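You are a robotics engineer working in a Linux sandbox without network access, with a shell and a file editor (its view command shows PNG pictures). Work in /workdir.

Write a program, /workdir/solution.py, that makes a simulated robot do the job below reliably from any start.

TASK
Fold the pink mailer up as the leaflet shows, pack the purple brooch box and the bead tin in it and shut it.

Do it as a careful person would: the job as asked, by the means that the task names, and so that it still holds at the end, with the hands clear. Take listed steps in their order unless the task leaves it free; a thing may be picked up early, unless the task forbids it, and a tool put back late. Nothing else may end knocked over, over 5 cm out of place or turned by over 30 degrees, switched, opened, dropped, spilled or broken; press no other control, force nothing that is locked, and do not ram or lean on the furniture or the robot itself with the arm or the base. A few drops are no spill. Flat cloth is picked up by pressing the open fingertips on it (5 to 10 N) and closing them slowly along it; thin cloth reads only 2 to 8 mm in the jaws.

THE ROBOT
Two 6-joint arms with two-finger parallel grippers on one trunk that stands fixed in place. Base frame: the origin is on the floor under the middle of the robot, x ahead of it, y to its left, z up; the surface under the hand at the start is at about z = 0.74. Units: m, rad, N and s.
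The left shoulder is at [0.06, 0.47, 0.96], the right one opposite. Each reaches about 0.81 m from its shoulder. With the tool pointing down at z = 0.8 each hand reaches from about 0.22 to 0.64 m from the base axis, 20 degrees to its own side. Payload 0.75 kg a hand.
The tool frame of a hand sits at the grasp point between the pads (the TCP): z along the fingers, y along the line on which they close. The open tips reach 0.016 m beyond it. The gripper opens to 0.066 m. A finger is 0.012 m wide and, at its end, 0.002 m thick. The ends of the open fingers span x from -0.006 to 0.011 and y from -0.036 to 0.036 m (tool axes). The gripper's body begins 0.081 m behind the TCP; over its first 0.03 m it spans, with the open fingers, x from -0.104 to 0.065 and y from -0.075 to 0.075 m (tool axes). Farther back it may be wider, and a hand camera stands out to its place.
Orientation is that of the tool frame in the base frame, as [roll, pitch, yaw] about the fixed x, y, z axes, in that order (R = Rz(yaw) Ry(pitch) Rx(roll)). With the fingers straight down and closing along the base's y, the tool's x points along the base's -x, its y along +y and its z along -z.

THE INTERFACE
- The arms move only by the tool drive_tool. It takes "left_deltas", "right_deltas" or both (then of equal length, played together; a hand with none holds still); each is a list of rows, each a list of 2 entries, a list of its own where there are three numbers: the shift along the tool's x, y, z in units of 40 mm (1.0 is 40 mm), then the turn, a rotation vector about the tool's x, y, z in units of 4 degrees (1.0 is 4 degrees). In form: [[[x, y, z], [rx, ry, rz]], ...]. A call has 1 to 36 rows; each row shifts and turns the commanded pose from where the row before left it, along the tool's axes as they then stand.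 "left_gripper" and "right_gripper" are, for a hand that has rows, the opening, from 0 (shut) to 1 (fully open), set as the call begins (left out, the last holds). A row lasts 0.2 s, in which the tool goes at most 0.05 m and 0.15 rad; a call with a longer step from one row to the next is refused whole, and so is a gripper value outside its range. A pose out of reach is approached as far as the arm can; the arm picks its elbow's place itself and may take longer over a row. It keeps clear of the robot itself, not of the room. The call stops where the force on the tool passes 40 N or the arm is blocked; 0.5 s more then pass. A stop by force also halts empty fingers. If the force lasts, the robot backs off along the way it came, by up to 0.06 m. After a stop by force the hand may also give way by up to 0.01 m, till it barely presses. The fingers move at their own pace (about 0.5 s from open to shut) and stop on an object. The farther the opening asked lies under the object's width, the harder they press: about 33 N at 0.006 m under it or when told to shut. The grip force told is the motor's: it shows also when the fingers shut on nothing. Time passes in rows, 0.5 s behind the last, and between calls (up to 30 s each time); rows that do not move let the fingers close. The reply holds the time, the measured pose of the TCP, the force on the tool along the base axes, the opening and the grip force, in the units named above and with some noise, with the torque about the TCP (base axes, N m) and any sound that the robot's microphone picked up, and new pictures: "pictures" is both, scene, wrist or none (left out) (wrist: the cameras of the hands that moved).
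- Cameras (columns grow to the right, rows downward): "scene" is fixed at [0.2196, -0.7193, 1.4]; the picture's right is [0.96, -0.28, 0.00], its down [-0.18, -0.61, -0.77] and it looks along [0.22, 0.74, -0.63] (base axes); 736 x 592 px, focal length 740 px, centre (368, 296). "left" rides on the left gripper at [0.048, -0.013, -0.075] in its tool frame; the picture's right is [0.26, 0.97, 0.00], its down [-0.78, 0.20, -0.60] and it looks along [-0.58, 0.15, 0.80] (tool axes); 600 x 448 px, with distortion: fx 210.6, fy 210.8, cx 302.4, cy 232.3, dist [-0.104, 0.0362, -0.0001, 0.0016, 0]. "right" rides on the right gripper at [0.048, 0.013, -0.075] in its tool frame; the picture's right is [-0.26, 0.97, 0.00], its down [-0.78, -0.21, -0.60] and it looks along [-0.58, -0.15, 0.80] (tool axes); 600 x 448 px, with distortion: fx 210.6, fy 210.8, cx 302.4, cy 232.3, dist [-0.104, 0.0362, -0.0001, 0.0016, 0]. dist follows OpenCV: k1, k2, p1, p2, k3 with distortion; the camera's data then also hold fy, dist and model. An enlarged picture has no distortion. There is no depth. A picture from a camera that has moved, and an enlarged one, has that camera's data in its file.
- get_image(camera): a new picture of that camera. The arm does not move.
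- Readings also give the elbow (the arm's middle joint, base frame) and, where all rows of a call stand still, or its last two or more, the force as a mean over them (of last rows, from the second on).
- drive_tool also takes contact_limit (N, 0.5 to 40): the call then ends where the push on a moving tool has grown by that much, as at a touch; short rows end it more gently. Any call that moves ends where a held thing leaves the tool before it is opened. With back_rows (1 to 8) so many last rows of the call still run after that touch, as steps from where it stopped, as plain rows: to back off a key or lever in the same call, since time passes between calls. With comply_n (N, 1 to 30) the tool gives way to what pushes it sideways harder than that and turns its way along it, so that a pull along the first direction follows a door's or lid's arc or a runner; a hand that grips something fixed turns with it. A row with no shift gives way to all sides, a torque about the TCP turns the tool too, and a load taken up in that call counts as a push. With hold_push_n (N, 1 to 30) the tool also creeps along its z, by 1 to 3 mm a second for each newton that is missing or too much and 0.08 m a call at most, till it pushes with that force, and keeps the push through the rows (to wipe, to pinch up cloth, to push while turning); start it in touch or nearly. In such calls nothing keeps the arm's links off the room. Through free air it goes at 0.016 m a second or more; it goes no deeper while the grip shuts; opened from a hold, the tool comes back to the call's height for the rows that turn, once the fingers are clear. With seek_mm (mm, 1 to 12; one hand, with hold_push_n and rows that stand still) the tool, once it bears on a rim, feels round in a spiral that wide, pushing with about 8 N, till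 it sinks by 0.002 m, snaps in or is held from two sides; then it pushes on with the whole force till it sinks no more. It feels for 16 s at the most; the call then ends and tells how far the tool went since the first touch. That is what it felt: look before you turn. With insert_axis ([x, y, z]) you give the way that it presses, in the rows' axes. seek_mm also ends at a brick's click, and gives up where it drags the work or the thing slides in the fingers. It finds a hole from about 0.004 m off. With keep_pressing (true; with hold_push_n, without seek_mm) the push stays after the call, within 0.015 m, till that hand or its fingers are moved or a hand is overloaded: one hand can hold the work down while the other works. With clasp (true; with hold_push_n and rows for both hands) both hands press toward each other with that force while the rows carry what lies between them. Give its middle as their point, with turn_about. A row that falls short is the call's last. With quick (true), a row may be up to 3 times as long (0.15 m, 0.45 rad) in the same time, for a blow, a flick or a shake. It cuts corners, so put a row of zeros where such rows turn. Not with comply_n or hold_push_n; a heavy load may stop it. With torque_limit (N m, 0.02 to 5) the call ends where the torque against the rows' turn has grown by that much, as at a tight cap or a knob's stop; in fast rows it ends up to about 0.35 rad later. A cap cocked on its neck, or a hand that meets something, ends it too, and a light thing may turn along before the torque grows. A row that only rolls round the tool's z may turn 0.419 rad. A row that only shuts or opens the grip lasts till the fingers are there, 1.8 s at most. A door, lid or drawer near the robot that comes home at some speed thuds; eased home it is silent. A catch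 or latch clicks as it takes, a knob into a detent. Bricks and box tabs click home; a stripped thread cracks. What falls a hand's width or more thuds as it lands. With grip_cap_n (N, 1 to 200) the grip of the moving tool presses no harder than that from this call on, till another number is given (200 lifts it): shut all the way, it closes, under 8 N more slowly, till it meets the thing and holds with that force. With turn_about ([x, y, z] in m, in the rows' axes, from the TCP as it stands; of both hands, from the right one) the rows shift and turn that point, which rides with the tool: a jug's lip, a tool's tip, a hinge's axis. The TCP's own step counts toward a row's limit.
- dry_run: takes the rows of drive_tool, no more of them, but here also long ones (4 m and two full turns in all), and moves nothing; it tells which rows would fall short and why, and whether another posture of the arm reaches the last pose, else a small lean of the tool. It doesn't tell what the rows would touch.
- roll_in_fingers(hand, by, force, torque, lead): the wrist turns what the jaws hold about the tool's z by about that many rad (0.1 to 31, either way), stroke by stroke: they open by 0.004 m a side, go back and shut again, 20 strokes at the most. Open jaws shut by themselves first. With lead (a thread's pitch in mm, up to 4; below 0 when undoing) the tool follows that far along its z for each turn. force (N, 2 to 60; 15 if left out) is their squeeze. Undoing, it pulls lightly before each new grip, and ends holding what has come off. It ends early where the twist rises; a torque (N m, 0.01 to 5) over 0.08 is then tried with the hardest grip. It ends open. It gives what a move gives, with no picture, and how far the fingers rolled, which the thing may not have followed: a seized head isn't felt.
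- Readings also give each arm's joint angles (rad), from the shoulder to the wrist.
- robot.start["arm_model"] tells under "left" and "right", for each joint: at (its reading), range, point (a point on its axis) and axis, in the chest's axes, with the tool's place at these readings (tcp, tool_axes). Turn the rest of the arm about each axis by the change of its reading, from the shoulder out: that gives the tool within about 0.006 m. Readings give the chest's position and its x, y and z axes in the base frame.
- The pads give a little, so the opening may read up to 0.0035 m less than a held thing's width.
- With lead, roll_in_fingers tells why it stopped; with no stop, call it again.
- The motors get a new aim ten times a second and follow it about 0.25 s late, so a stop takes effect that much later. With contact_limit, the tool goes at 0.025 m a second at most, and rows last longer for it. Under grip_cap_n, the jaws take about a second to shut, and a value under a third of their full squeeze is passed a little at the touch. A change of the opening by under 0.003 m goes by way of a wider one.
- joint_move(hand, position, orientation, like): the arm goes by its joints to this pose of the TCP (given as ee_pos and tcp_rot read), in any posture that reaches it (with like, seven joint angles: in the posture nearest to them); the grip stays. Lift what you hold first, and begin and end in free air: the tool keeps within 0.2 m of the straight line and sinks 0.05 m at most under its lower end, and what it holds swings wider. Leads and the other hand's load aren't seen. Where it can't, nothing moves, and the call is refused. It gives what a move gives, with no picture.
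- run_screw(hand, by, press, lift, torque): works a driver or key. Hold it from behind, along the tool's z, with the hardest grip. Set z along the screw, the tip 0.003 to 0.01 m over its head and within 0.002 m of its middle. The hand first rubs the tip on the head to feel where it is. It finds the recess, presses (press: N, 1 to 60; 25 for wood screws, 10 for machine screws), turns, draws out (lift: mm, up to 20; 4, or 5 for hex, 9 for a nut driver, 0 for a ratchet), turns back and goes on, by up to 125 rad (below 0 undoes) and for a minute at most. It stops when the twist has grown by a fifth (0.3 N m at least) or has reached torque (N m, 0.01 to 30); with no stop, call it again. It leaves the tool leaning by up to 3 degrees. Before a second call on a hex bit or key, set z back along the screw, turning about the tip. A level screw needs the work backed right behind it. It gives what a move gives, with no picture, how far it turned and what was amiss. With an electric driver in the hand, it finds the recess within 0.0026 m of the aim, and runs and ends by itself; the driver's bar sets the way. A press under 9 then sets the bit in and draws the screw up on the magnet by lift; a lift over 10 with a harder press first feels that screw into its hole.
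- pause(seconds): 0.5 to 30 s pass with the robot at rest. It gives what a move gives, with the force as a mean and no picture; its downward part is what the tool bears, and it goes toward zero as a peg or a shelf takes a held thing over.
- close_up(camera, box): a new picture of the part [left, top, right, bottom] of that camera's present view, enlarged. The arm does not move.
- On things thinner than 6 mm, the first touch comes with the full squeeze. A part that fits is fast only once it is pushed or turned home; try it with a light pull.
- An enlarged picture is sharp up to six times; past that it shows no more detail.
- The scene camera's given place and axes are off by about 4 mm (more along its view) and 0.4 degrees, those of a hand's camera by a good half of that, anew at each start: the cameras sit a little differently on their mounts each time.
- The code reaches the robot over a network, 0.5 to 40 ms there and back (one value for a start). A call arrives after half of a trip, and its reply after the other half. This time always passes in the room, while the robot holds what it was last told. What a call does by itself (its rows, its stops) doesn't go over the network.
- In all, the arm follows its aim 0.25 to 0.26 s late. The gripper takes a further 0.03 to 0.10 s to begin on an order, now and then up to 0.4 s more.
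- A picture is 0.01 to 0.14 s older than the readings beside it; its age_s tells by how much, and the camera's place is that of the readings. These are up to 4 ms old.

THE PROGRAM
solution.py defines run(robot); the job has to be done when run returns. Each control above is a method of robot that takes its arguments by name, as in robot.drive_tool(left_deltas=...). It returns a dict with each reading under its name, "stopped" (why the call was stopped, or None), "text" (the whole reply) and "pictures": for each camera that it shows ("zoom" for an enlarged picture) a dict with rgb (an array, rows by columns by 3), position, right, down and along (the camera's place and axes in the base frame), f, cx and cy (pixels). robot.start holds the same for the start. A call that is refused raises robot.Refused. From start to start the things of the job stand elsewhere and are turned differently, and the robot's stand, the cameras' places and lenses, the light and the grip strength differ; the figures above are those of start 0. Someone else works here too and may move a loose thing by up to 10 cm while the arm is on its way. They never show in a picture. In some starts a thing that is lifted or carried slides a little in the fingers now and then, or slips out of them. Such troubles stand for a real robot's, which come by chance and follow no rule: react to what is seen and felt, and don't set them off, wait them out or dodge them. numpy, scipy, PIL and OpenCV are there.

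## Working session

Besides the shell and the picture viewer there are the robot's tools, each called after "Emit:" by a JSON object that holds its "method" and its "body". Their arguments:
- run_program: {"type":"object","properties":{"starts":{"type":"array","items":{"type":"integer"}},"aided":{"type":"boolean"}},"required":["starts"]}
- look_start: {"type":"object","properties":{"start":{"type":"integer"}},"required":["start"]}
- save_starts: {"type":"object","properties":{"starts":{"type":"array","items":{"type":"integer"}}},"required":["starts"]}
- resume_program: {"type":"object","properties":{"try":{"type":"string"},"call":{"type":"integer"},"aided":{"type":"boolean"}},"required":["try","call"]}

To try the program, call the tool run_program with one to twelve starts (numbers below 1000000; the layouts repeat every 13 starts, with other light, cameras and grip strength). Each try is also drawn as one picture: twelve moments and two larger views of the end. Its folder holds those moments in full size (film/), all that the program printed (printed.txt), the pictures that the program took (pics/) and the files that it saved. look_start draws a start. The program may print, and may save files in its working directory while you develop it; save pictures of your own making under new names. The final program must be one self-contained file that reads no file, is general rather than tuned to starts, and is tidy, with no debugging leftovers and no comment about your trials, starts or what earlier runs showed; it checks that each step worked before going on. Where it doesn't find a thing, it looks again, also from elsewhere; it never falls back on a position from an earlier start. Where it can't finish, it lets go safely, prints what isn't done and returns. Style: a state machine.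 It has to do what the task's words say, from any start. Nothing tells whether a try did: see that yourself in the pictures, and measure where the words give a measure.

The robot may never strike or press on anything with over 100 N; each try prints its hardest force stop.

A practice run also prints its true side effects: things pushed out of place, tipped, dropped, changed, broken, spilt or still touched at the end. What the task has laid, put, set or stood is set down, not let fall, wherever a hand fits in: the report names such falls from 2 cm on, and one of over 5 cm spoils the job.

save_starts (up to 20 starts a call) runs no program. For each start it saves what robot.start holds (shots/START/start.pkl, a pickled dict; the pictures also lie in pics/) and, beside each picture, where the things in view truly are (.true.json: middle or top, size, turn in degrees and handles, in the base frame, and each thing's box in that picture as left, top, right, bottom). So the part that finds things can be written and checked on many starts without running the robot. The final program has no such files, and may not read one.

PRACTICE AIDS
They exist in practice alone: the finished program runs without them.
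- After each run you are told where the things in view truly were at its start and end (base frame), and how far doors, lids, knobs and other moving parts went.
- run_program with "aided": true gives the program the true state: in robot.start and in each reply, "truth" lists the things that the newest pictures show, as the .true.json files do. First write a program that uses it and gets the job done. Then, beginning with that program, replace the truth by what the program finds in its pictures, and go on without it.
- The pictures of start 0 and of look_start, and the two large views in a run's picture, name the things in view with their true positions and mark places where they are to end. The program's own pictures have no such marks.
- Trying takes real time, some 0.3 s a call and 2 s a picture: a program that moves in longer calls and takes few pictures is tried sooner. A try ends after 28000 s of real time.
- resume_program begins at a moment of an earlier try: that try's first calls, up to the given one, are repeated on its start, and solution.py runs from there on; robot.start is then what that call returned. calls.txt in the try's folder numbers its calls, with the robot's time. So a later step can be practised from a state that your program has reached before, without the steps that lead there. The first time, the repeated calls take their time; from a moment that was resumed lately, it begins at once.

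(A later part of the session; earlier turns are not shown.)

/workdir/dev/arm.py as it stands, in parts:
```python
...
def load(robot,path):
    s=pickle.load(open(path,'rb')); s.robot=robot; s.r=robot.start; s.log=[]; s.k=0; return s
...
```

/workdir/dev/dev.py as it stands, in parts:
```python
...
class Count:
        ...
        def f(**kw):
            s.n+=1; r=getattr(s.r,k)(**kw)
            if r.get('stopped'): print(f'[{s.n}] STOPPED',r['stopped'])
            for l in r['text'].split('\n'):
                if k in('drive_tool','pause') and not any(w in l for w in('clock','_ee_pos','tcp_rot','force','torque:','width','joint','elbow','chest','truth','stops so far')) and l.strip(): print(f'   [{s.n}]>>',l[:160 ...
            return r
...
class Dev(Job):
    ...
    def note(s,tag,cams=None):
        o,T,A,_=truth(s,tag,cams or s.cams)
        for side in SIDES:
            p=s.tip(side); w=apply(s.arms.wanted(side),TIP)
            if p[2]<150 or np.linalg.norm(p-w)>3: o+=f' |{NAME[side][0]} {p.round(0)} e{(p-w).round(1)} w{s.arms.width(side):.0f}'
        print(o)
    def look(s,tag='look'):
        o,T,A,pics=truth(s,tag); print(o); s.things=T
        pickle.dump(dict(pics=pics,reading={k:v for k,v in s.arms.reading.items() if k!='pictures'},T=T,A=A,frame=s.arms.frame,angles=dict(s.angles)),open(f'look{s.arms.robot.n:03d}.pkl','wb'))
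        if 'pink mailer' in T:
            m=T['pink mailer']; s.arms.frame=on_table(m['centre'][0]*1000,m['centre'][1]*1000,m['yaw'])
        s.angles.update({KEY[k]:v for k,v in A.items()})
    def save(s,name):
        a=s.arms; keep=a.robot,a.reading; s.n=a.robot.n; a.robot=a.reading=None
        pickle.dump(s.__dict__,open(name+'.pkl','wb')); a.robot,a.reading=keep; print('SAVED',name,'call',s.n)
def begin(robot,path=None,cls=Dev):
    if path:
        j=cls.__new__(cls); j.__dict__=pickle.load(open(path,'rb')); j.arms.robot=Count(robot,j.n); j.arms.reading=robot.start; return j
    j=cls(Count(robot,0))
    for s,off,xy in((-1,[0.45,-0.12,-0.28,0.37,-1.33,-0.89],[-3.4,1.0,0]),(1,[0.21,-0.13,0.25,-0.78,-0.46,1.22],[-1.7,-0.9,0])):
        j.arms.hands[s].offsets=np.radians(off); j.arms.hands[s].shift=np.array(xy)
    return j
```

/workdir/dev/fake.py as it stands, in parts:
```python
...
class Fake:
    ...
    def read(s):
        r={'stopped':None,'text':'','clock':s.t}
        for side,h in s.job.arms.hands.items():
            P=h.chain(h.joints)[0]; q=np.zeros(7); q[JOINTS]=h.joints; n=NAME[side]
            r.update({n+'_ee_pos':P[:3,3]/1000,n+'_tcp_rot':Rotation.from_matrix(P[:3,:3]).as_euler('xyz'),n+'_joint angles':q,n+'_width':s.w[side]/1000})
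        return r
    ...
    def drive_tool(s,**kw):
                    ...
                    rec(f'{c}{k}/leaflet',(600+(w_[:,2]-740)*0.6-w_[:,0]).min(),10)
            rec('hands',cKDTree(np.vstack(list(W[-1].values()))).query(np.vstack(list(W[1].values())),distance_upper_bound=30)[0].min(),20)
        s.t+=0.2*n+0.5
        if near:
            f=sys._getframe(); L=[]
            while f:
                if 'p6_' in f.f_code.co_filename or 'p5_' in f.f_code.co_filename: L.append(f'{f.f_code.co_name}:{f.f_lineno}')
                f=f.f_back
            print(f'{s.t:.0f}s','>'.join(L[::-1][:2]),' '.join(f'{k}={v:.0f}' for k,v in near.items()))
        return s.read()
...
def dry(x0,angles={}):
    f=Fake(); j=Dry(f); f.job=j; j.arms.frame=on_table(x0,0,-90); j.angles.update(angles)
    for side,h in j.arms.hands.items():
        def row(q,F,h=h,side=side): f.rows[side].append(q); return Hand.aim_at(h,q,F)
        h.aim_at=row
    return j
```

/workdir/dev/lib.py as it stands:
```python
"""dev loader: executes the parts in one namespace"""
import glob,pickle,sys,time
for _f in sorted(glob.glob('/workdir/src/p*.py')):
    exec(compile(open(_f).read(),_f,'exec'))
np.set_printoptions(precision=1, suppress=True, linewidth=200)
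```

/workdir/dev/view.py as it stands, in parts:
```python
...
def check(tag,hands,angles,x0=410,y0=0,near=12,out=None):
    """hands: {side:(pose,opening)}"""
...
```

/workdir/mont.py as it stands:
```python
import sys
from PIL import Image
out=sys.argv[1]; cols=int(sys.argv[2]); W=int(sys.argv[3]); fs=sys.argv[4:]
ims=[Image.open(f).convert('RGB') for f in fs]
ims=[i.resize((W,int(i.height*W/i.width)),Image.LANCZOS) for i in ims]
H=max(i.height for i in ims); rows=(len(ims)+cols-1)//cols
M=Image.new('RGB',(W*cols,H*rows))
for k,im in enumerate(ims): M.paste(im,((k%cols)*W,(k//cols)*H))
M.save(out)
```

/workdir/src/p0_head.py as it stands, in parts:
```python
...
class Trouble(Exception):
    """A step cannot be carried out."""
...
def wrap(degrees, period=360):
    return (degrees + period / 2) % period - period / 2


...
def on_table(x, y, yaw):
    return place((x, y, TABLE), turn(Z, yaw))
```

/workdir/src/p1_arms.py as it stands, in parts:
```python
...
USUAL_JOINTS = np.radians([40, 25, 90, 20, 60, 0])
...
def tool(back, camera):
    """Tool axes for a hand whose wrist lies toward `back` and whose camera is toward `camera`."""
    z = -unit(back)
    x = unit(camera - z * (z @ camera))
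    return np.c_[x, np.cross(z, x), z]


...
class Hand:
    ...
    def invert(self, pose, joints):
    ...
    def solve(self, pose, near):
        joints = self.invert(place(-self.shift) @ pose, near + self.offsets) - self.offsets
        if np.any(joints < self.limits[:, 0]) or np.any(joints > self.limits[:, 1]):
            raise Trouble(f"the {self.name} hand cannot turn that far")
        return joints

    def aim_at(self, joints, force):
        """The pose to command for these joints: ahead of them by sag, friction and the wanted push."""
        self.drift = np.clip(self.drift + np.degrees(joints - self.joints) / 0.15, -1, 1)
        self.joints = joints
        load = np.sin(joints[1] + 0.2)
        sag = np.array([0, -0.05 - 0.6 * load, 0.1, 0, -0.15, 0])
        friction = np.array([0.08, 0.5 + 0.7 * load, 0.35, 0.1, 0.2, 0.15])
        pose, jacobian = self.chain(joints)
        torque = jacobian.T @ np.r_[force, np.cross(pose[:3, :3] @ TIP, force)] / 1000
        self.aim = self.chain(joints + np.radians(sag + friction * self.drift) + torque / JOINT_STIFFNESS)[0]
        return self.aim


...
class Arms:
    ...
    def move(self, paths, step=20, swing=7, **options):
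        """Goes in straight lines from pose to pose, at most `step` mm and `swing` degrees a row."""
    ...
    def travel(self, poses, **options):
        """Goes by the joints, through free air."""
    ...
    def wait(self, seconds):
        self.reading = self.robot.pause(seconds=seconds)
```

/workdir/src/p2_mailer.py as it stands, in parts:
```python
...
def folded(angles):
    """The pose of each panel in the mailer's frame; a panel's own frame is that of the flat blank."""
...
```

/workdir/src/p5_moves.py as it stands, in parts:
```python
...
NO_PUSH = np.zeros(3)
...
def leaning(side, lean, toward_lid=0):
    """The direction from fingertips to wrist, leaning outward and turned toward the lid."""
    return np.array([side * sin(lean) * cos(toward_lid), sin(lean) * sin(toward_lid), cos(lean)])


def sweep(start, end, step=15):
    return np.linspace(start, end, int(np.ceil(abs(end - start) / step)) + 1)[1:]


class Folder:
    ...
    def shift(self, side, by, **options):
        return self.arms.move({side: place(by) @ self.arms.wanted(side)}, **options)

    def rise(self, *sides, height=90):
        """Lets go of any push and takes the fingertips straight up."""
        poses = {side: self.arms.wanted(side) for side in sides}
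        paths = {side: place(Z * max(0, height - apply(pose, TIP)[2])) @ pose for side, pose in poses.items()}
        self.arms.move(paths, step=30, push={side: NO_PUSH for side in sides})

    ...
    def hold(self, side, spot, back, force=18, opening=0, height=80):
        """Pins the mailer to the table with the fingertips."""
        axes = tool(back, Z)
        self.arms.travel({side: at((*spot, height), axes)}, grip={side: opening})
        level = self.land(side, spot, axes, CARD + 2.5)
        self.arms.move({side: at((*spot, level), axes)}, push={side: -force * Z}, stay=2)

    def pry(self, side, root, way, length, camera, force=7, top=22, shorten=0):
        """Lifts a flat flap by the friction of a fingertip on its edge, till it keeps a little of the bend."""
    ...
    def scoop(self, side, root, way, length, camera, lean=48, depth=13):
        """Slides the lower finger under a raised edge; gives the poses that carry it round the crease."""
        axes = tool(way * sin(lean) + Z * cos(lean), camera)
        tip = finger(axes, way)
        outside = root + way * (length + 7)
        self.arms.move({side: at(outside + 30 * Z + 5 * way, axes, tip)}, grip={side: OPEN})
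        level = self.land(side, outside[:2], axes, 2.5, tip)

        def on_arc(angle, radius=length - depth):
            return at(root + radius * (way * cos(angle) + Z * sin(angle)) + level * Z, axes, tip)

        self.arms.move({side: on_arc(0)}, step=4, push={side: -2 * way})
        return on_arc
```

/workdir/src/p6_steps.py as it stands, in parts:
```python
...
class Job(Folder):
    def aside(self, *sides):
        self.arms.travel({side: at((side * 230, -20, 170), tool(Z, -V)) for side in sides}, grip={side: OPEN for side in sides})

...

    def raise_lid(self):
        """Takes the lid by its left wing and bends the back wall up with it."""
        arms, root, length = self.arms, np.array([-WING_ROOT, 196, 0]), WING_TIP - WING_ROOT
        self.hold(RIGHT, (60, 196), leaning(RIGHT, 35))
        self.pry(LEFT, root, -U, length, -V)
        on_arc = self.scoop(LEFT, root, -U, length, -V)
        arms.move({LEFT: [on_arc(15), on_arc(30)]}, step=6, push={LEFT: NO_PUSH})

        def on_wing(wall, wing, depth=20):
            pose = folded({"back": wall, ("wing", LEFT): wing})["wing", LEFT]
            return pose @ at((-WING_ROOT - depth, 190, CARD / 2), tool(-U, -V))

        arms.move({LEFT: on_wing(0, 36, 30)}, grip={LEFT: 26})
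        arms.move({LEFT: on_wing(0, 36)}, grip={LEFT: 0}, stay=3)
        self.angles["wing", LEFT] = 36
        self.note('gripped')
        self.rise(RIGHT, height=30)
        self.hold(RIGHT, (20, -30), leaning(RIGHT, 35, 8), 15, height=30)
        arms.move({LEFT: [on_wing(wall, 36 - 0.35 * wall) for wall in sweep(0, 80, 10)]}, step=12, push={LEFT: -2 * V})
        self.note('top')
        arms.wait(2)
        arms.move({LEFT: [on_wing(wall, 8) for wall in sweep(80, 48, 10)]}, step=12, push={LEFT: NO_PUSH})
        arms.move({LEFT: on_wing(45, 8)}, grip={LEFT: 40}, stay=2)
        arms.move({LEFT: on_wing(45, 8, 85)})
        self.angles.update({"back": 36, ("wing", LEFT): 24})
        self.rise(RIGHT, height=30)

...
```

```bash
cd /workdir; python3 mont.py v/a.png 2 736 runs/022_start11/s044.jpg runs/022_start11/s054.jpg runs/022_start11/s056.jpg runs/022_start11/s059.jpg; sed -n 44,60p runs/022_start11/calls.txt | cut -c1-200
```

```text
44 61.5 s get_image
45 61.5 s get_image
46 61.5 s get_image
47 62.3 s drive_tool
48 63.0 s drive_tool
49 64.1 s drive_tool
50 65.2 s drive_tool
51 68.5 s drive_tool
52 74.1 s drive_tool
53 75.2 s drive_tool
54 75.2 s get_image
55 75.9 s drive_tool
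56 75.9 s get_image
57 78.3 s drive_tool
58 80.4 s drive_tool
59 80.4 s get_image
60 87.9 s pause
```

View /workdir/v/a.png

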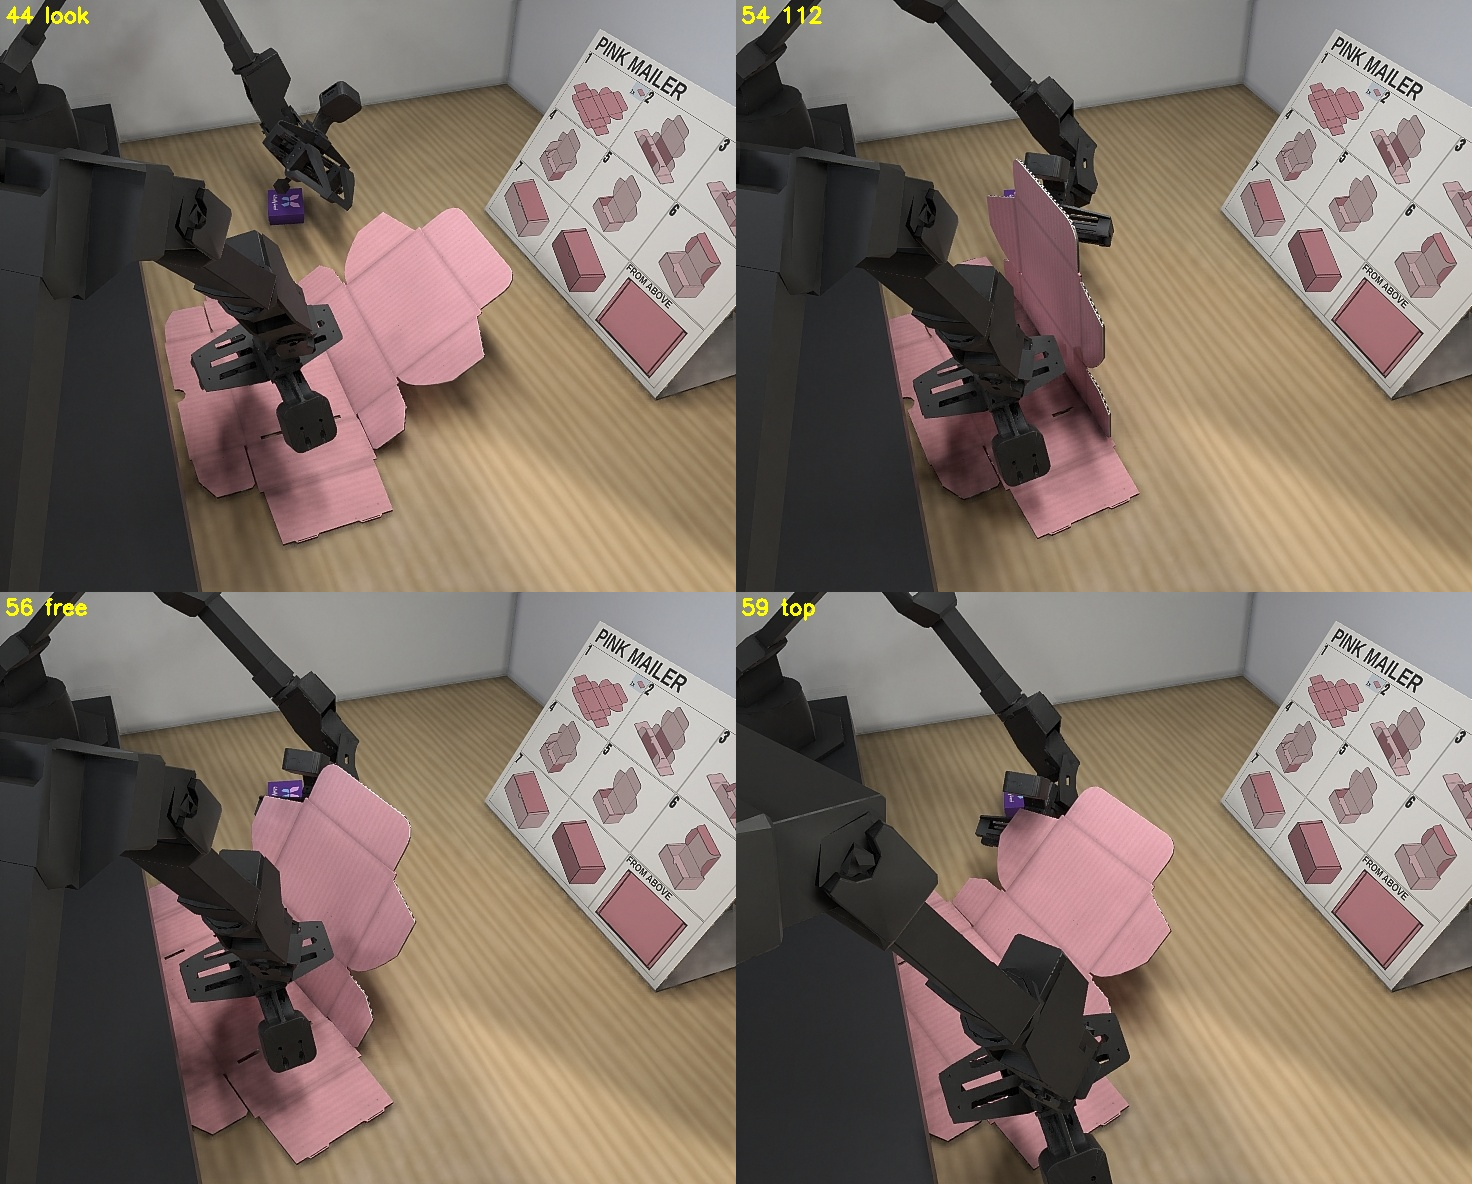

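```bash
cd /workdir; cat > solution.py <<'E'
import sys
sys.path.insert(0,'/workdir/dev')
from dev import *
def run(robot):
    j=begin(robot); a=j.arms; a.robot.n=38
    import arm as old
    g=pickle.load(open('/workdir/runs/020_start11/a.pkl','rb'))
    for s in SIDES:
        h=a.hands[s]; o=g.arms[NAME[s]]; h.aim=o.cmd.copy(); h.aim[:3,3]*=1000; h.joints=o.q; h.drift=o.dir; h.push=o.M[:3,:3]@o.push
    a.frame=on_table(340,-4,-91); j.rise(RIGHT,height=30)
    axes=tool((-0.72, 0.52, 0.46), -Z)
    P=lambda angle,u=-72,radius=48: at((u, HALF_DEPTH + radius * cos(angle), radius * sin(angle)), axes)
    j.hold(RIGHT,(-40,-52),leaning(RIGHT,35,-8),height=30)
    a.move({LEFT:[P(22,-200,100),P(15,-150,75)]},grip={LEFT:0})
    a.move({LEFT:[P(22)]+[P(t) for t in sweep(22,90)]},step=8,push={LEFT:-3*V}); j.note('90')
    a.move({LEFT:[P(t) for t in sweep(90,122,8)]},step=8,push={LEFT:-3*V-2*Z}); j.note('122'); a.wait(3)
    a.move({LEFT:P(122)},push={LEFT:-1*V-7*Z},stay=2); j.note('down'); j.save('a')
    j.rise(RIGHT,height=10); j.note('free')
    j.shift(RIGHT,(200,0,30)); j.note('away')
    for t in(130,140,150): a.move({LEFT:P(t)},step=4,push={LEFT:-1*V-6*Z}); j.note(str(t))
    a.wait(7)
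    for t in(140,130,120,110,100,90): a.move({LEFT:P(t)},step=4,push={LEFT:-3*Z*(t>115)}); j.note(str(t))
    a.move({LEFT:[P(70),P(55,-190,80)]}); j.aside(*SIDES); j.look(); j.save('b')
E
```

```text
(no output)
```

Emit:
{"method": "resume_program", "body": {"try": "020_start11", "call": 38, "aided": true}}

```text
start 11: the program crashed; ended at 74 s after 6 calls; force stops 0; side effects: order box is still touched; picture: runs/023_start11/film.png
truly, at the start (base frame, m): pink mailer middle [0.304, 0.0, 0.741], turned -88.0 degrees; purple brooch box middle [0.402, 0.331, 0.749], turned -103.0 degrees; pink mailer inside top [0.308, 0.001, 0.743], turned -88.0 degrees; bead tin middle [0.474, -0.226, 0.748], turned 56.0 degrees; pink mailer right outer wall middle [0.31, -0.128, 0.741], turned to 0.0 degrees (shut 90.0, open 0.0); pink mailer right wall top middle [0.311, -0.162, 0.741], turned to 0.0 degrees (shut 90.0, open 0.0); pink mailer right back ear middle [0.4, -0.118, 0.741], turned to 0.0 degrees (shut 90.0, open 0.0); pink mailer right inner wall middle [0.313, -0.196, 0.741], turned to 0.0 degrees (shut 90.0, open 0.0); pink mailer right front ear middle [0.219, -0.126, 0.741], turned to -0.0 degrees (shut 90.0, open 0.0); pink mailer left back ear middle [0.39, 0.126, 0.741], turned to 0.0 degrees (shut 90.0, open 0.0); pink mailer left inner wall middle [0.296, 0.196, 0.741], turned to 0.0 degrees (shut 90.0, open 0.0); pink mailer left wall top middle [0.297, 0.163, 0.741], turned to 0.0 degrees (shut 90.0, open 0.0); pink mailer back wall middle [0.397, 0.004, 0.741], turned to -0.0 degrees (shut 90.0, open 0.0); pink mailer left outer wall middle [0.299, 0.129, 0.741], turned to 0.0 degrees (shut 90.0, open 0.0); pink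 mailer right lid wing middle [0.493, -0.101, 0.741], turned to 0.0 degrees (shut 90.0, open 0.0); pink mailer front wall middle [0.213, -0.004, 0.741], turned to 0.0 degrees (shut 90.0, open 0.0)
truly, at the end (base frame, m): pink mailer middle [0.338, -0.007, 0.741], turned -91.0 degrees; purple brooch box middle [0.402, 0.331, 0.749], turned -103.0 degrees; pink mailer inside top [0.342, -0.007, 0.743], turned -91.0 degrees; bead tin middle [0.474, -0.226, 0.748], turned 56.0 degrees; pink mailer front wall middle [0.246, -0.006, 0.742], turned to 1.3 degrees (shut 90.0, open 0.0); pink mailer left back ear middle [0.426, 0.113, 0.758], turned to 0.1 degrees (shut 90.0, open 0.0); pink mailer left lid wing middle [0.497, 0.098, 0.818], turned to 21.5 degrees (shut 90.0, open 0.0); pink mailer left front ear middle [0.249, 0.117, 0.742], turned to 0.0 degrees (shut 90.0, open 0.0); pink mailer left outer wall middle [0.34, 0.122, 0.742], turned to 0.1 degrees (shut 90.0, open 0.0); pink mailer left wall top middle [0.341, 0.156, 0.742], turned to -0.0 degrees (shut 90.0, open 0.0); pink mailer back wall middle [0.425, -0.009, 0.759], turned to 34.5 degrees (shut 90.0, open 0.0); pink mailer left inner wall middle [0.342, 0.189, 0.742], turned to -0.0 degrees (shut 90.0, open 0.0); pink mailer right front ear middle [0.245, -0.128, 0.742], turned to 0.1 degrees (shut 90.0, open 0.0); pink mailer lid middle [0.499, -0.01, 0.81], turned to 0.4 degrees (shut 90.0, open 0.0); pink mailer right outer wall middle [0.335, -0.136, 0.742], turned to 0.0 degrees (shut 90.0, open 0.0); pink mailer right wall top middle [0.335, -0.17, 0.742], turned to -0.0 degrees (shut 90.0, open 0.0)
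truly, parts that move: pink mailer right outer wall turns from 90 (shut) to 0 (open) degrees: 0 at the start, 0 to 0.7 on the way, 0 at the end; pink mailer right wall top turns from 90 (shut) to 0 (open) degrees: 0 at the start, 0 to 0 on the way, -0 at the end; pink mailer right back ear turns from 90 (shut) to 0 (open) degrees: 0 at the start, 0 to 0.1 on the way, 0.1 at the end; pink mailer right inner wall turns from 90 (shut) to 0 (open) degrees: 0 at the start, 0 to 0 on the way, -0 at the end; pink mailer right front ear turns from 90 (shut) to 0 (open) degrees: -0 at the start, -0 to 0.1 on the way, 0.1 at the end; pink mailer left back ear turns from 90 (shut) to 0 (open) degrees: 0 at the start, 0 to 0.1 on the way, 0.1 at the end; pink mailer left inner wall turns from 90 (shut) to 0 (open) degrees: 0 at the start, 0 to 0 on the way, -0 at the end; pink mailer left wall top turns from 90 (shut) to 0 (open) degrees: 0 at the start, 0 to 0 on the way, -0 at the end
Traceback (most recent call last):
  File "solution.py", line 15, in run
    a.move({LEFT:[P(22)]+[P(t) for t in sweep(22,90)]},step=8,push={LEFT:-3*V}); j.note('90')
    ~~~~~~^^^^^^^^^^^^^^^^^^^^^^^^^^^^^^^^^^^^^^^^^^^^^^^^^^^^^^^^^^^^^^^^^^^^^
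  File "/workdir/src/p1_arms.py", line 143, in move
    tracks[side].append(self.hands[side].solve(pose, tracks[side][-1]))
                        ~~~~~~~~~~~~~~~~~~~~~~^^^^^^^^^^^^^^^^^^^^^^^^
  File "/workdir/src/p1_arms.py", line 87, in solve
    raise Trouble(f"the {self.name} hand cannot turn that far")
lib.Trouble: the left hand cannot turn that far
```

```bash
cd /workdir; cat > dev/dry.py <<'E'
import sys,json,runpy
sys.path.insert(0,'/workdir/dev')
import dev,fake
from fake import *
class D(Dry):
    def save(s,n): print('--',n,f'{s.arms.robot.t:.0f}s')
def begin(robot,path=None,cls=None):
    j=dry(304); j.__class__=D; f=j.arms.robot
    j.things={t['name']:t for t in json.load(open('/workdir/shots/11/pics/000_scene.true.json'))['things']}
    if path:
        o=pickle.load(open(path,'rb')); j.angles=o['angles']; j.arms.frame=o['arms'].frame
        for k in o:
            if k not in('arms','angles'): setattr(j,k,o[k])
        for s in SIDES: j.arms.hands[s].__dict__.update(o['arms'].hands[s].__dict__)
        j.arms.reading=f.read()
    global J; J=j
    return j
dev.begin=begin
try: runpy.run_path(sys.argv[1] if len(sys.argv)>1 else '/workdir/solution.py')['run'](None)
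finally:
    if J.arms.robot.out: save(J.arms.robot.out)
print('total',round(J.arms.robot.t),'s',J.arms.robot.n,'calls')
E
sed -i 's/axes=tool((-0.72, 0.52, 0.46), -Z)/axes=tool((-0.75, 0.47, 0.47), -Z); j.angles.update({"back":36,("wing",-1):24})/; s/u=-72,radius/u=-77,radius/' solution.py; python3 dev/dry.py 2>&1 | tail -20
```

```text
5s hold:46 R pitch=13
8s  L limit=4
13s  L limit=4 Lfinger/Lback ear=-1 Lcam/table=6 Lfinger/Lwing=-1 Lfinger/back=-1 Lfinger/lid=-1 Lroot/Lwing=-1 Lrail/Lwing=-1
14s  Lfinger/Lwing=4 Lroot/Lwing=4 Lrail/Lwing=-1
18s  Lrail/Lwing=-1
-- a 18s
19s rise:33 R pitch=14
22s shift:27 R pitch=13
23s  Lrail/Lwing=-0
24s  Lrail/Lwing=-1 Lcam/Lback ear=5
25s  Lrail/Lwing=-0 Lcam/Lback ear=2
33s  Lrail/Lwing=-1 Lcam/Lback ear=2
34s  Lrail/Lwing=-1
35s  Lrail/Lwing=-0
36s  Lrail/Lwing=-1
37s  Lrail/Lwing=-1 Lroot/Lwing=5 Lfinger/Lwing=5
38s  Lfinger/Lwing=0 Lroot/Lwing=-0 Lrail/Lwing=-1
40s  Lfinger/Lwing=-1 Lroot/Lwing=-0 Lrail/Lwing=-0
-- b 46s
total 46 s 62 calls
```

Emit:
{"method": "resume_program", "body": {"try": "020_start11", "call": 38, "aided": true}}

```text
start 11: the program ran to its end; ended at 113 s after 41 calls; force stops 0; side effects: none; picture: runs/024_start11/film.png
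truly, at the start (base frame, m): pink mailer middle [0.304, 0.0, 0.741], turned -88.0 degrees; purple brooch box middle [0.402, 0.331, 0.749], turned -103.0 degrees; pink mailer inside top [0.308, 0.001, 0.743], turned -88.0 degrees; bead tin middle [0.474, -0.226, 0.748], turned 56.0 degrees; pink mailer right outer wall middle [0.31, -0.128, 0.741], turned to 0.0 degrees (shut 90.0, open 0.0); pink mailer right wall top middle [0.311, -0.162, 0.741], turned to 0.0 degrees (shut 90.0, open 0.0); pink mailer right back ear middle [0.4, -0.118, 0.741], turned to 0.0 degrees (shut 90.0, open 0.0); pink mailer right inner wall middle [0.313, -0.196, 0.741], turned to 0.0 degrees (shut 90.0, open 0.0); pink mailer right front ear middle [0.219, -0.126, 0.741], turned to -0.0 degrees (shut 90.0, open 0.0); pink mailer left back ear middle [0.39, 0.126, 0.741], turned to 0.0 degrees (shut 90.0, open 0.0); pink mailer left inner wall middle [0.296, 0.196, 0.741], turned to 0.0 degrees (shut 90.0, open 0.0); pink mailer left wall top middle [0.297, 0.163, 0.741], turned to 0.0 degrees (shut 90.0, open 0.0); pink mailer back wall middle [0.397, 0.004, 0.741], turned to -0.0 degrees (shut 90.0, open 0.0); pink mailer left outer wall middle [0.299, 0.129, 0.741], turned to 0.0 degrees (shut 90.0, open 0.0); pink mailer right lid wing middle [0.493, -0.101, 0.741], turned to 0.0 degrees (shut 90.0, open 0.0); pink mailer front wall middle [0.213, -0.004, 0.741], turned to 0.0 degrees (shut 90.0, open 0.0)
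truly, at the end (base frame, m): pink mailer middle [0.296, -0.029, 0.741], turned -72.0 degrees; purple brooch box middle [0.402, 0.331, 0.749], turned -103.0 degrees; pink mailer inside top [0.3, -0.028, 0.743], turned -72.0 degrees; bead tin middle [0.474, -0.226, 0.748], turned 56.0 degrees; pink mailer left lid wing middle [0.384, 0.113, 0.844], turned to 21.4 degrees (shut 90.0, open 0.0); pink mailer right inner wall middle [0.357, -0.216, 0.742], turned to 0.0 degrees (shut 90.0, open 0.0); pink mailer right wall top middle [0.347, -0.184, 0.742], turned to 0.0 degrees (shut 90.0, open 0.0); pink mailer left back ear middle [0.333, 0.112, 0.765], turned to 1.3 degrees (shut 90.0, open 0.0); pink mailer right outer wall middle [0.336, -0.152, 0.742], turned to 0.1 degrees (shut 90.0, open 0.0); pink mailer right front ear middle [0.248, -0.173, 0.742], turned to 0.1 degrees (shut 90.0, open 0.0); pink mailer right lid wing middle [0.458, -0.092, 0.84], turned to 0.3 degrees (shut 90.0, open 0.0); pink mailer right back ear middle [0.409, -0.121, 0.765], turned to 0.1 degrees (shut 90.0, open 0.0); pink mailer left inner wall middle [0.236, 0.158, 0.742], turned to 0.0 degrees (shut 90.0, open 0.0); pink mailer left wall top middle [0.246, 0.126, 0.742], turned to 0.0 degrees (shut 90.0, open 0.0); pink mailer left outer wall middle [0.256, 0.094, 0.742], turned to 0.0 degrees (shut 90.0, open 0.0); pink mailer tuck flap middle [0.473, 0.028, 0.908], turned to 0.2 degrees (shut 90.0, open 0.0)
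truly, parts that move: pink mailer right outer wall turns from 90 (shut) to 0 (open) degrees: 0 at the start, 0 to 0.7 on the way, 0.1 at the end; pink mailer right wall top turns from 90 (shut) to 0 (open) degrees: 0 at the start, 0 to 0 on the way, 0 at the end; pink mailer right back ear turns from 90 (shut) to 0 (open) degrees: 0 at the start, 0 to 0.1 on the way, 0.1 at the end; pink mailer right inner wall turns from 90 (shut) to 0 (open) degrees: 0 at the start, 0 to 0 on the way, 0 at the end; pink mailer right front ear turns from 90 (shut) to 0 (open) degrees: -0 at the start, -0 to 0.1 on the way, 0.1 at the end; pink mailer left back ear turns from 90 (shut) to 0 (open) degrees: 0 at the start, 0 to 1.4 on the way, 1.3 at the end; pink mailer left inner wall turns from 90 (shut) to 0 (open) degrees: 0 at the start, 0 to 0 on the way, 0 at the end; pink mailer left wall top turns from 90 (shut) to 0 (open) degrees: 0 at the start, 0 to 0 on the way, 0 at the end
[46 79s] 90: M=337,-7,-91 tilt5 bw=82 fw=4 llw=22 |l [-76.  63.  51.] e[0.7 1.5 3.4] w0 |r [-39. -53.   7.] e[ 1.4 -0.7  0.8] w0
[48 80s] 122: M=334,-5,-89 tilt1 bw=105 llw=22 |l [-80.  44.  43.] e[-3.2  7.6  2.6] w0 |r [-40. -57.   6.] e[ 0.3 -5.1  0.1] w0
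[51 85s] down: M=334,-5,-89 bw=107 llw=22 |l [-78.  42.  40.] e[-1.3  6.  -0.3] w0 |r [-40. -57.   6.] e[ 0.4 -5.5 -0.1] w0
SAVED a call 51
[53 86s] free: M=304,-22,-77 bw=60 llw=22 |l [-74.  36.  39.] e[ 2.6 -0.3 -1.3] w0 |r [-39. -51.  10.] e[1.  1.2 0.3] w0
[55 88s] away: M=303,-24,-76 bw=58 llw=22 |l [-74.  35.  39.] e[ 3.  -1.3 -1.5] w0 |r [159. -50.  42.] e[-0.9  1.6  1.6] w0
[57 89s] 130: M=301,-24,-75 bw=56 llw=22 |l [-76.  30.  35.] e[ 0.5 -0.6 -1.9] w0 |r [159. -51.  42.] e[-0.5  1.   1.5] w0
[59 90s] 140: M=299,-26,-74 bw=56 llw=22 |l [-77.  23.  30.] e[-0.  -1.2 -0.9] w0 |r [160. -51.  42.] e[-0.4  0.9  1.6] w0
[61 92s] 150: M=297,-28,-73 bw=54 llw=21 |l [-78.  16.  15.] e[-0.7 -4.  -8.7] w0 |r [160. -51.  42.] e[-0.4  0.8  1.7] w0
[64 100s] 140: M=296,-29,-72 bw=53 llw=21 |l [-76.  25.  32.] e[1.4 0.2 1.6] w0 |r [160. -52.  42.] e[-0.3  0.4  2.3] w0
[66 101s] 130: M=296,-29,-72 bw=53 llw=21 |l [-76.  32.  38.] e[1.4 1.6 1.3] w0 |r [160. -52.  42.] e[-0.3  0.3  2.4] w0
[68 102s] 120: M=296,-29,-72 bw=53 llw=21 |l [-76.  39.  44.] e[1.4 1.4 2.6] w0 |r [160. -52.  43.] e[-0.3  0.3  2.5] w0
[70 104s] 110: M=296,-29,-72 bw=53 llw=21 |l [-76.  44.  45.] e[ 1.  -1.  -0.6] w0 |r [160. -52.  43.] e[-0.4  0.3  2.5] w0
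[72 105s] 100: M=296,-29,-72 bw=53 llw=21 |l [-76.  52.  48.] e[ 0.7 -1.   0.9] w0 |r [160. -52.  43.] e[-0.4  0.3  2.6] w0
[74 106s] 90: M=296,-29,-72 bw=53 llw=21 |l [-76.  60.  47.] e[ 1.3 -1.2 -0.7] w0 |r [160. -52.  43.] e[-0.4  0.3  2.7] w0
[79 113s] look: M=296,-29,-72 llw=21
SAVED b call 79
```

```bash
cd /workdir/dev; cat > c5.py <<'E'
from view import *
def pinch(th,s=-1,e=1,a=34,r=40,u=82,lam=55,az=0,cam=1):
    A=np.array([s*u,e*(HALF_DEPTH-a),CARD+1.5]); B=np.array([s*u,e*(HALF_DEPTH+r*cos(th)+1.4*sin(th)),1.4+r*sin(th)-1.4*cos(th)])
    b=np.array([s*sin(lam)*cos(az),e*sin(lam)*sin(az),cos(lam)]); d=B-A; d[0]=-(d@b)/b[0]; w=np.linalg.norm(d); y=d/w
    x=np.cross(y,b); x*=np.sign(x@(e*V-Z))*cam
    R=tool(b,x); return at(A+d/2,R),w
out=[]
for cam in(1,-1):
  for th in(50,70,90,110,130,148):
    P,w=pinch(th,cam=cam,az=np.interp(th,[50,90],[12,0]))
    check(f'cam{cam} {th} w{w:.0f}',{-1:(P,w)},{'back':th,('wing',-1):22},410,near=8,out=out if cam==1 and th in(50,110,148) else None)
save(out)
E
python3 c5.py
```

```text
cam1 50 w74 | left q=[28, 55, 78, 71, 57, -148] reach=506 | finger/floor=-1 finger/back=-1 finger/lid=-1 finger/Lwing=-1 finger/Louter=-0 root/Lwing=-0 rail/Lwing=-1 maxx=558
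cam1 70 w67 | left q=[29, 51, 86, 77, 51, -164] reach=483 | finger/floor=-1 finger/back=-1 finger/lid=-1 finger/Lwing=-1 finger/Louter=-1 finger/Ltop=7 root/lid=7 root/Lwing=-0 rail/Lwing=-1 maxx=537
cam1 90 w57 | left q=[30, 48, 93, 86, 45, -181] LIMIT reach=459 | finger/floor=-1 finger/back=-1 finger/lid=-0 finger/Lwing=-0 finger/Louter=-0 finger/Ltop=8 root/Lwing=1 rail/Lwing=-0 maxx=520
cam1 110 w48 | left q=[30, 47, 95, 87, 45, -194] LIMIT reach=453 | finger/floor=-1 finger/back=-1 finger/lid=-1 finger/Lwing=-0 finger/Lback ear=0 finger/Louter=0 brk/Lwing=3 maxx=516
cam1 130 w36 | left q=[30, 47, 96, 89, 45, -208] LIMIT reach=447 | finger/floor=-1 finger/back=-1 finger/lid=1 finger/Lwing=4 finger/Lback ear=-1 finger/Louter=1 root/Lback ear=1 maxx=510
cam1 148 w24 | left q=[30, 47, 97, 90, 45, -223] LIMIT reach=442 | finger/floor=-0 finger/back=-1 finger/lid=5 finger/Lwing=6 finger/Lback ear=-0 finger/Louter=3 root/Lback ear=6 rail/Linner=7 maxx=502
cam-1 50 w74 | left q=[27, 55, 77, 71, 57, 32] reach=508 | finger/floor=-1 finger/back=-1 finger/lid=-1 finger/Lwing=-1 finger/Louter=-0 finger/Ltop=8 root/Lwing=-0 rail/Lwing=-1 brk/table=-11 maxx=579
cam-1 70 w67 | left q=[28, 51, 85, 77, 51, 16] reach=485 | finger/floor=-1 finger/back=-1 finger/lid=-1 finger/Lwing=-1 finger/Louter=-1 finger/Ltop=6 root/lid=7 root/Lwing=-1 rail/Lwing=-0 brk/table=-0 maxx=572
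cam-1 90 w57 | left q=[29, 48, 92, 85, 46, -1] reach=461 | finger/floor=-1 finger/back=-1 finger/lid=-0 finger/Lwing=-1 finger/Louter=-0 finger/Ltop=7 root/Lwing=5 rail/Lwing=2 cam/Lwing=-0 maxx=562
cam-1 110 w48 | left q=[30, 48, 94, 87, 45, -14] reach=456 | finger/floor=-1 finger/back=-1 finger/lid=-1 finger/Lwing=-0 finger/Lback ear=-1 finger/Louter=0 cam/Lwing=-1 maxx=564
cam-1 130 w36 | left q=[30, 47, 95, 88, 45, -27] reach=450 | finger/floor=-1 finger/back=-1 finger/lid=1 finger/Lwing=4 finger/Lback ear=-1 finger/Louter=1 root/Lback ear=1 cam/Lwing=5 maxx=561
cam-1 148 w24 | left q=[30, 47, 97, 89, 45, -42] reach=446 | finger/floor=-0 finger/back=-1 finger/lid=5 finger/Lwing=6 finger/Lback ear=-0 finger/Louter=3 root/Lback ear=6 rail/Linner=7 maxx=556
```

View /workdir/v/a.png

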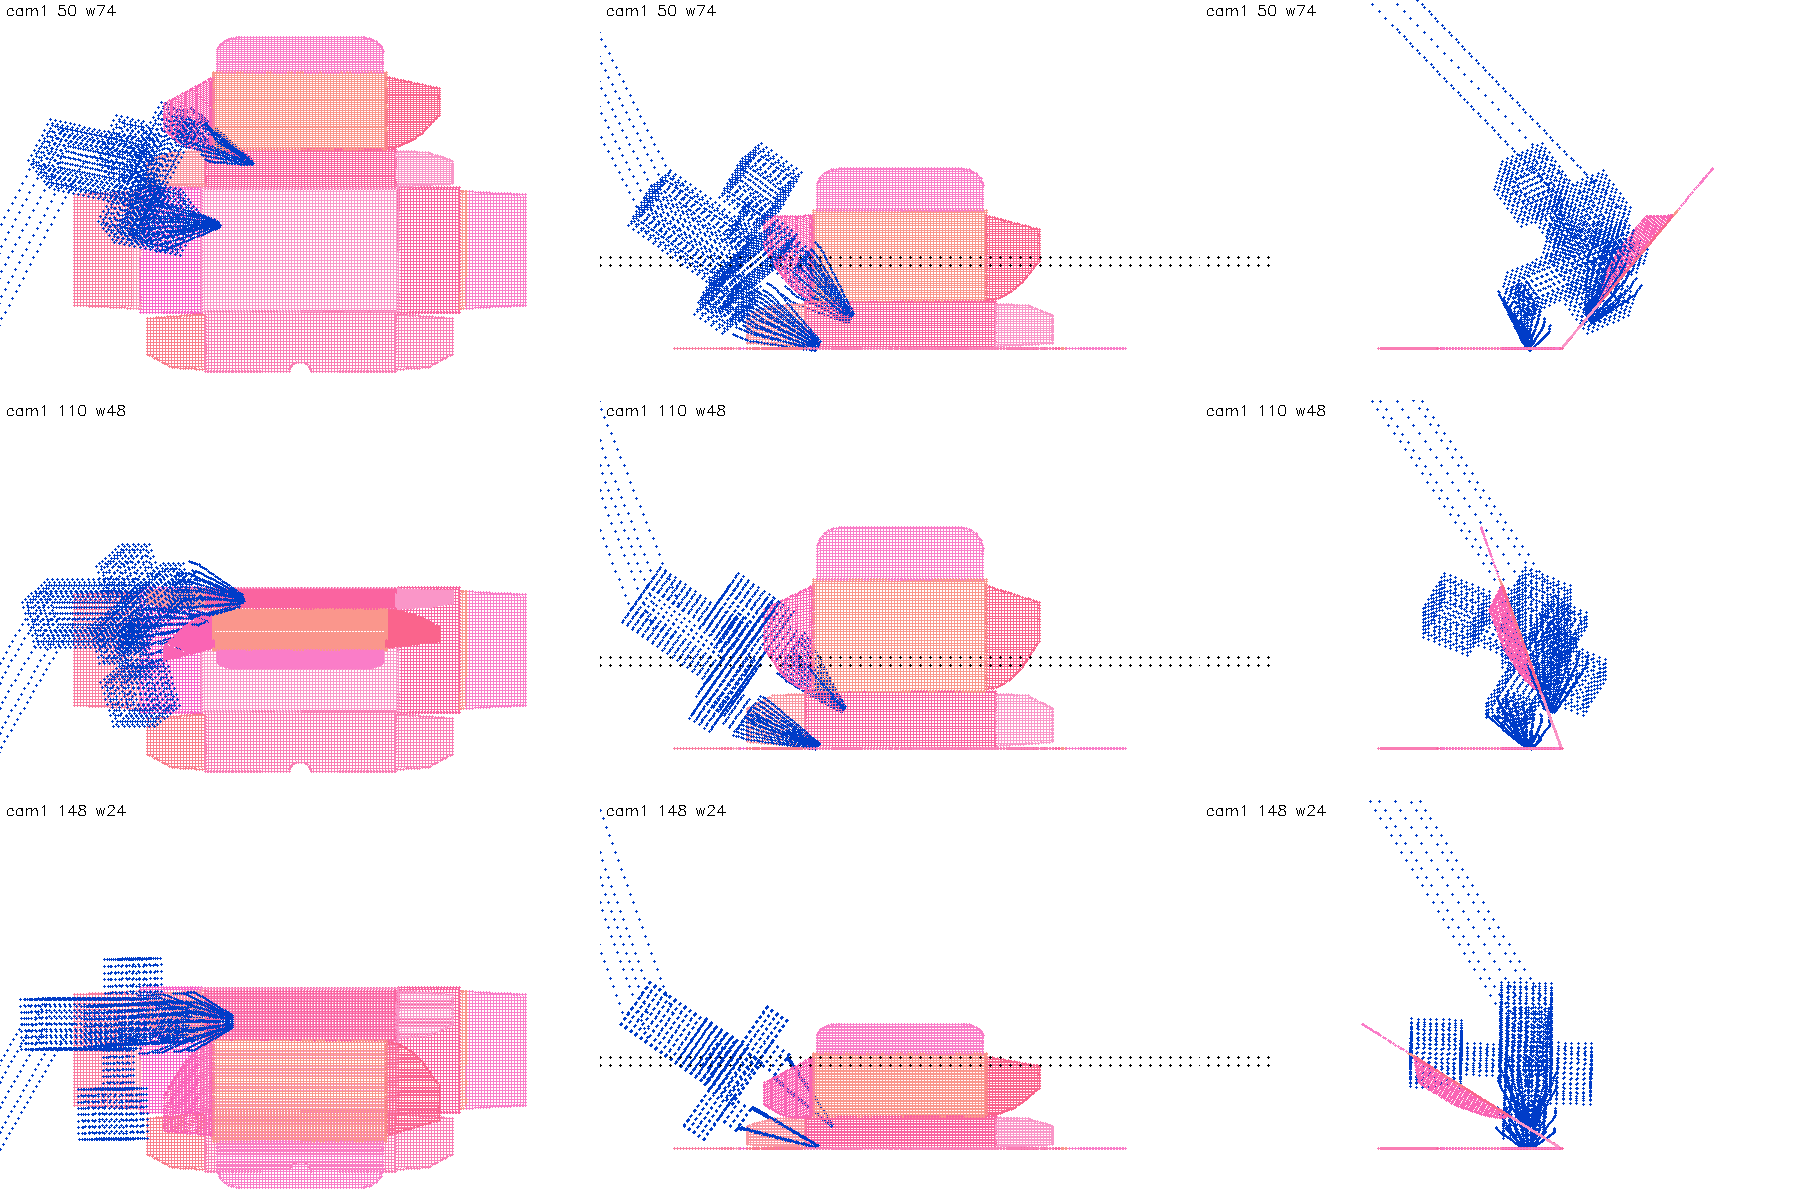

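```bash
cd /workdir; python3 - <<'E'
s=open('src/p6_steps.py').read()
s=s[:s.index('    def raise_lid')]+'''    def take_wing(self):
        """Gets the jaws round the lid's left wing."""
        arms, root, length = self.arms, np.array([-WING_ROOT, 198, 0]), WING_TIP - WING_ROOT
        self.hold(RIGHT, (60, 198), leaning(RIGHT, 35))
        self.pry(LEFT, root, -U, length, -V)
        self.rise(LEFT, height=60)
        on_arc = self.scoop(LEFT, root, -U, length, V)
        arms.move({LEFT: [on_arc(15), on_arc(30)]}, step=6, push={LEFT: NO_PUSH})
        self.angles["wing", LEFT] = 34
        arms.move({LEFT: self.on_wing(0, 0, 36, 30)}, grip={LEFT: 26})
        arms.move({LEFT: self.on_wing(0, 0, 36)}, grip={LEFT: 0}, stay=3)
        self.note('gripped')
        self.rise(RIGHT, height=30)

    @staticmethod
    def on_wing(wall, lid, wing, depth=18):
        pose = folded({"back": wall, "lid": lid, ("wing", LEFT): wing})["wing", LEFT]
        return pose @ at((-WING_ROOT - depth, 198, CARD / 2), tool((-cos(10), sin(10), 0), V))

    def crease_back(self, top=152):
        """Swings the lid over by its wing, so far that the back wall stands upright when let go."""
        arms = self.arms

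        def swung(wall):
            lid = np.interp(wall, (60, 110, top), (0, -15, -15))
            return self.on_wing(wall, lid, np.interp(wall, (0, 80, 120, top), (36, 8, 0, -20)))

        def swing(start, end, push):
            for wall in sweep(start, end, 10) if DRY else ():
                self.angles.update({"back": wall, "lid": np.interp(wall, (60, 110, top), (0, -15, -15)), ("wing", LEFT): np.interp(wall, (0, 80, 120, top), (36, 8, 0, -20))})
                arms.move({LEFT: swung(wall)}, step=40, swing=12)
            if not DRY:
                arms.move({LEFT: [swung(wall) for wall in sweep(start, end, 10)]}, step=12, push={LEFT: push})

        self.hold(RIGHT, (-10, -38), leaning(RIGHT, 30, 8), height=30)
        swing(0, 60, -2 * V + Z)
        self.note('60')
        swing(60, 108, -3 * V - Z)
        self.note('108')
        arms.move({LEFT: swung(110)}, push={LEFT: -3 * V - 5 * Z}, stay=2)
        self.note('down')
        self.rise(RIGHT, height=12)
        self.note('free')
        self.shift(RIGHT, (220, 0, 60))
        swing(110, 130, -2 * V - 5 * Z)
        self.note('130')
        swing(130, top, -V - 5 * Z)
        self.note('top')
        arms.wait(7)
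        self.note('top')
        swing(top, 95, NO_PUSH)
        self.note('95')
        arms.move({LEFT: swung(95)}, grip={LEFT: 40}, stay=2)
        arms.move({LEFT: self.on_wing(95, -10, 5, 85)})
        self.angles.update({"back": 88, "lid": 0, ("wing", LEFT): 5})
'''
open('src/p6_steps.py','w').write(s)
s=open('src/p5_moves.py').read()
s=s.replace("        self.arms.move({side: at(outside + 30 * Z + 5 * way, axes, tip)}, grip={side: OPEN})","        self.arms.travel({side: at(outside + 45 * Z + 8 * way, axes, tip)}, grip={side: OPEN})")
open('src/p5_moves.py','w').write(s)
s=open('dev/lib.py').read()+"DRY='dry' in sys.argv[0]\n"
open('dev/lib.py','w').write(s)
s=open('dev/fake.py').read().replace("'>'.join(L[::-1][:2])","'>'.join(L[::-1][:2])")
open('dev/fake.py','w').write(s)
E
cat > solution.py <<'E'
import sys
sys.path.insert(0,'/workdir/dev')
from dev import *
def run(robot):
    j=begin(robot,'/workdir/runs/022_start11/a.pkl')
    j.take_wing(); j.save('a')
    j.crease_back(); j.aside(*SIDES); j.look(); j.save('b')
E
python3 dev/dry.py
```

```text
Traceback (most recent call last):
  File "/workdir/dev/dry.py", line 19, in <module>
    try: runpy.run_path(sys.argv[1] if len(sys.argv)>1 else '/workdir/solution.py')['run'](None)
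         ~~~~~~~~~~~~~~~~~~~~~~~~~~~~~~~~~~~~~~~~~~~~~~~~~~~~~~~~~~~~~~~~~~~~~~~~~~~~~~~~~^^^^^^
  File "/workdir/solution.py", line 6, in run
    j.take_wing(); j.save('a')
    ~~~~~~~~~~~^^
  File "/workdir/src/p6_steps.py", line 26, in take_wing
    on_arc = self.scoop(LEFT, root, -U, length, V)
  File "/workdir/src/p5_moves.py", line 71, in scoop
    self.arms.travel({side: at(outside + 45 * Z + 8 * way, axes, tip)}, grip={side: OPEN})
    ~~~~~~~~~~~~~~~~^^^^^^^^^^^^^^^^^^^^^^^^^^^^^^^^^^^^^^^^^^^^^^^^^^^^^^^^^^^^^^^^^^^^^^
  File "/workdir/src/p1_arms.py", line 149, in travel
    ends = {side: self.hands[side].solve(self.frame @ pose, USUAL_JOINTS) for side, pose in poses.items()}
                  ~~~~~~~~~~~~~~~~~~~~~~^^^^^^^^^^^^^^^^^^^^^^^^^^^^^^^^^
  File "/workdir/src/p1_arms.py", line 87, in solve
    raise Trouble(f"the {self.name} hand cannot turn that far")
lib.Trouble: the left hand cannot turn that far
```

```bash
cd /workdir; python3 - <<'E'
s=open('src/p1_arms.py').read()
s=s.replace('''    def aim_at(self''','''    def posture(self, pose):
        """The joints for a pose, with the wrist bent its usual way."""
        joints = self.invert(pose, USUAL_JOINTS)
        if joints[4] < 0:
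            joints = joints * (1, 1, 1, 1, -1, 1) + (0, 0, 0, np.pi, 0, np.pi)
        return self.solve(pose, wrap(joints, 2 * np.pi))

    def aim_at(self''')
s=s.replace("self.hands[side].solve(self.frame @ pose, USUAL_JOINTS)","self.hands[side].posture(self.frame @ pose)")
s=s.replace('raise Trouble(f"the {self.name} hand cannot turn that far")','raise Trouble(f"the {self.name} arm cannot take the joint angles {np.degrees(joints).round()}")')
open('src/p1_arms.py','w').write(s)
E
python3 dev/dry.py 2>&1 | tail -30
```

```text
32s take_wing:29 Lfinger/Lwing=-1
33s take_wing:30 Lfinger/Lwing=-1
-- a 34s
40s crease_back:55>swing:50 Lfinger/Lwing=-1
41s crease_back:55>swing:50 Lfinger/Lwing=-1
42s crease_back:55>swing:50 Lfinger/Lwing=-1
42s crease_back:55>swing:50 Lfinger/Lwing=-1
43s crease_back:55>swing:50 Lfinger/Lwing=-1
44s crease_back:55>swing:50 Lfinger/Lwing=-1
45s crease_back:57>swing:50 Lfinger/Lwing=-1
46s crease_back:57>swing:50 Lfinger/Lwing=-1
46s crease_back:57>swing:50 Lfinger/Lwing=-1
47s crease_back:57>swing:50 Lfinger/Lwing=-1
48s crease_back:57>swing:50 Lfinger/Lwing=-1
49s crease_back:59 Lfinger/Lwing=-1
50s crease_back:61>rise:33 Rrail/lid=-1
53s crease_back:63>shift:27 Rrail/lid=-1 Rrail/Rwing=-1
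53s crease_back:64>swing:50 Lfinger/Lwing=-1
54s crease_back:64>swing:50 Lfinger/Lwing=-1
55s crease_back:66>swing:50 Lfinger/Lwing=-1
56s crease_back:66>swing:50 Lfinger/Lwing=-1
57s crease_back:66>swing:50 Lfinger/Lwing=-1
65s crease_back:70>swing:50 Lfinger/Lwing=-1
66s crease_back:70>swing:50 Lfinger/Lwing=-1
67s crease_back:70>swing:50 Lfinger/Lwing=-1
68s crease_back:70>swing:50 Lfinger/Lwing=-1
68s crease_back:70>swing:50 Lfinger/Lwing=-1
69s crease_back:70>swing:50 Lfinger/Lwing=-1
-- b 76s
total 76 s 53 calls
```

```bash
cd /workdir; sed -i 's/self.hold(RIGHT, (-10, -38), leaning(RIGHT, 30, 8), height=30)/self.hold(RIGHT, (-10, -42), leaning(RIGHT, 24, 0), height=30)/; s/self.shift(RIGHT, (220, 0, 60))/self.shift(RIGHT, (220, -15, 90))/' src/p6_steps.py; python3 dev/dry.py 2>&1 | grep -v "Lfinger/Lwing=-1$"
```

```text
-- a 34s
50s crease_back:61>rise:33 Rrail/lid=7
-- b 76s
total 76 s 53 calls
```

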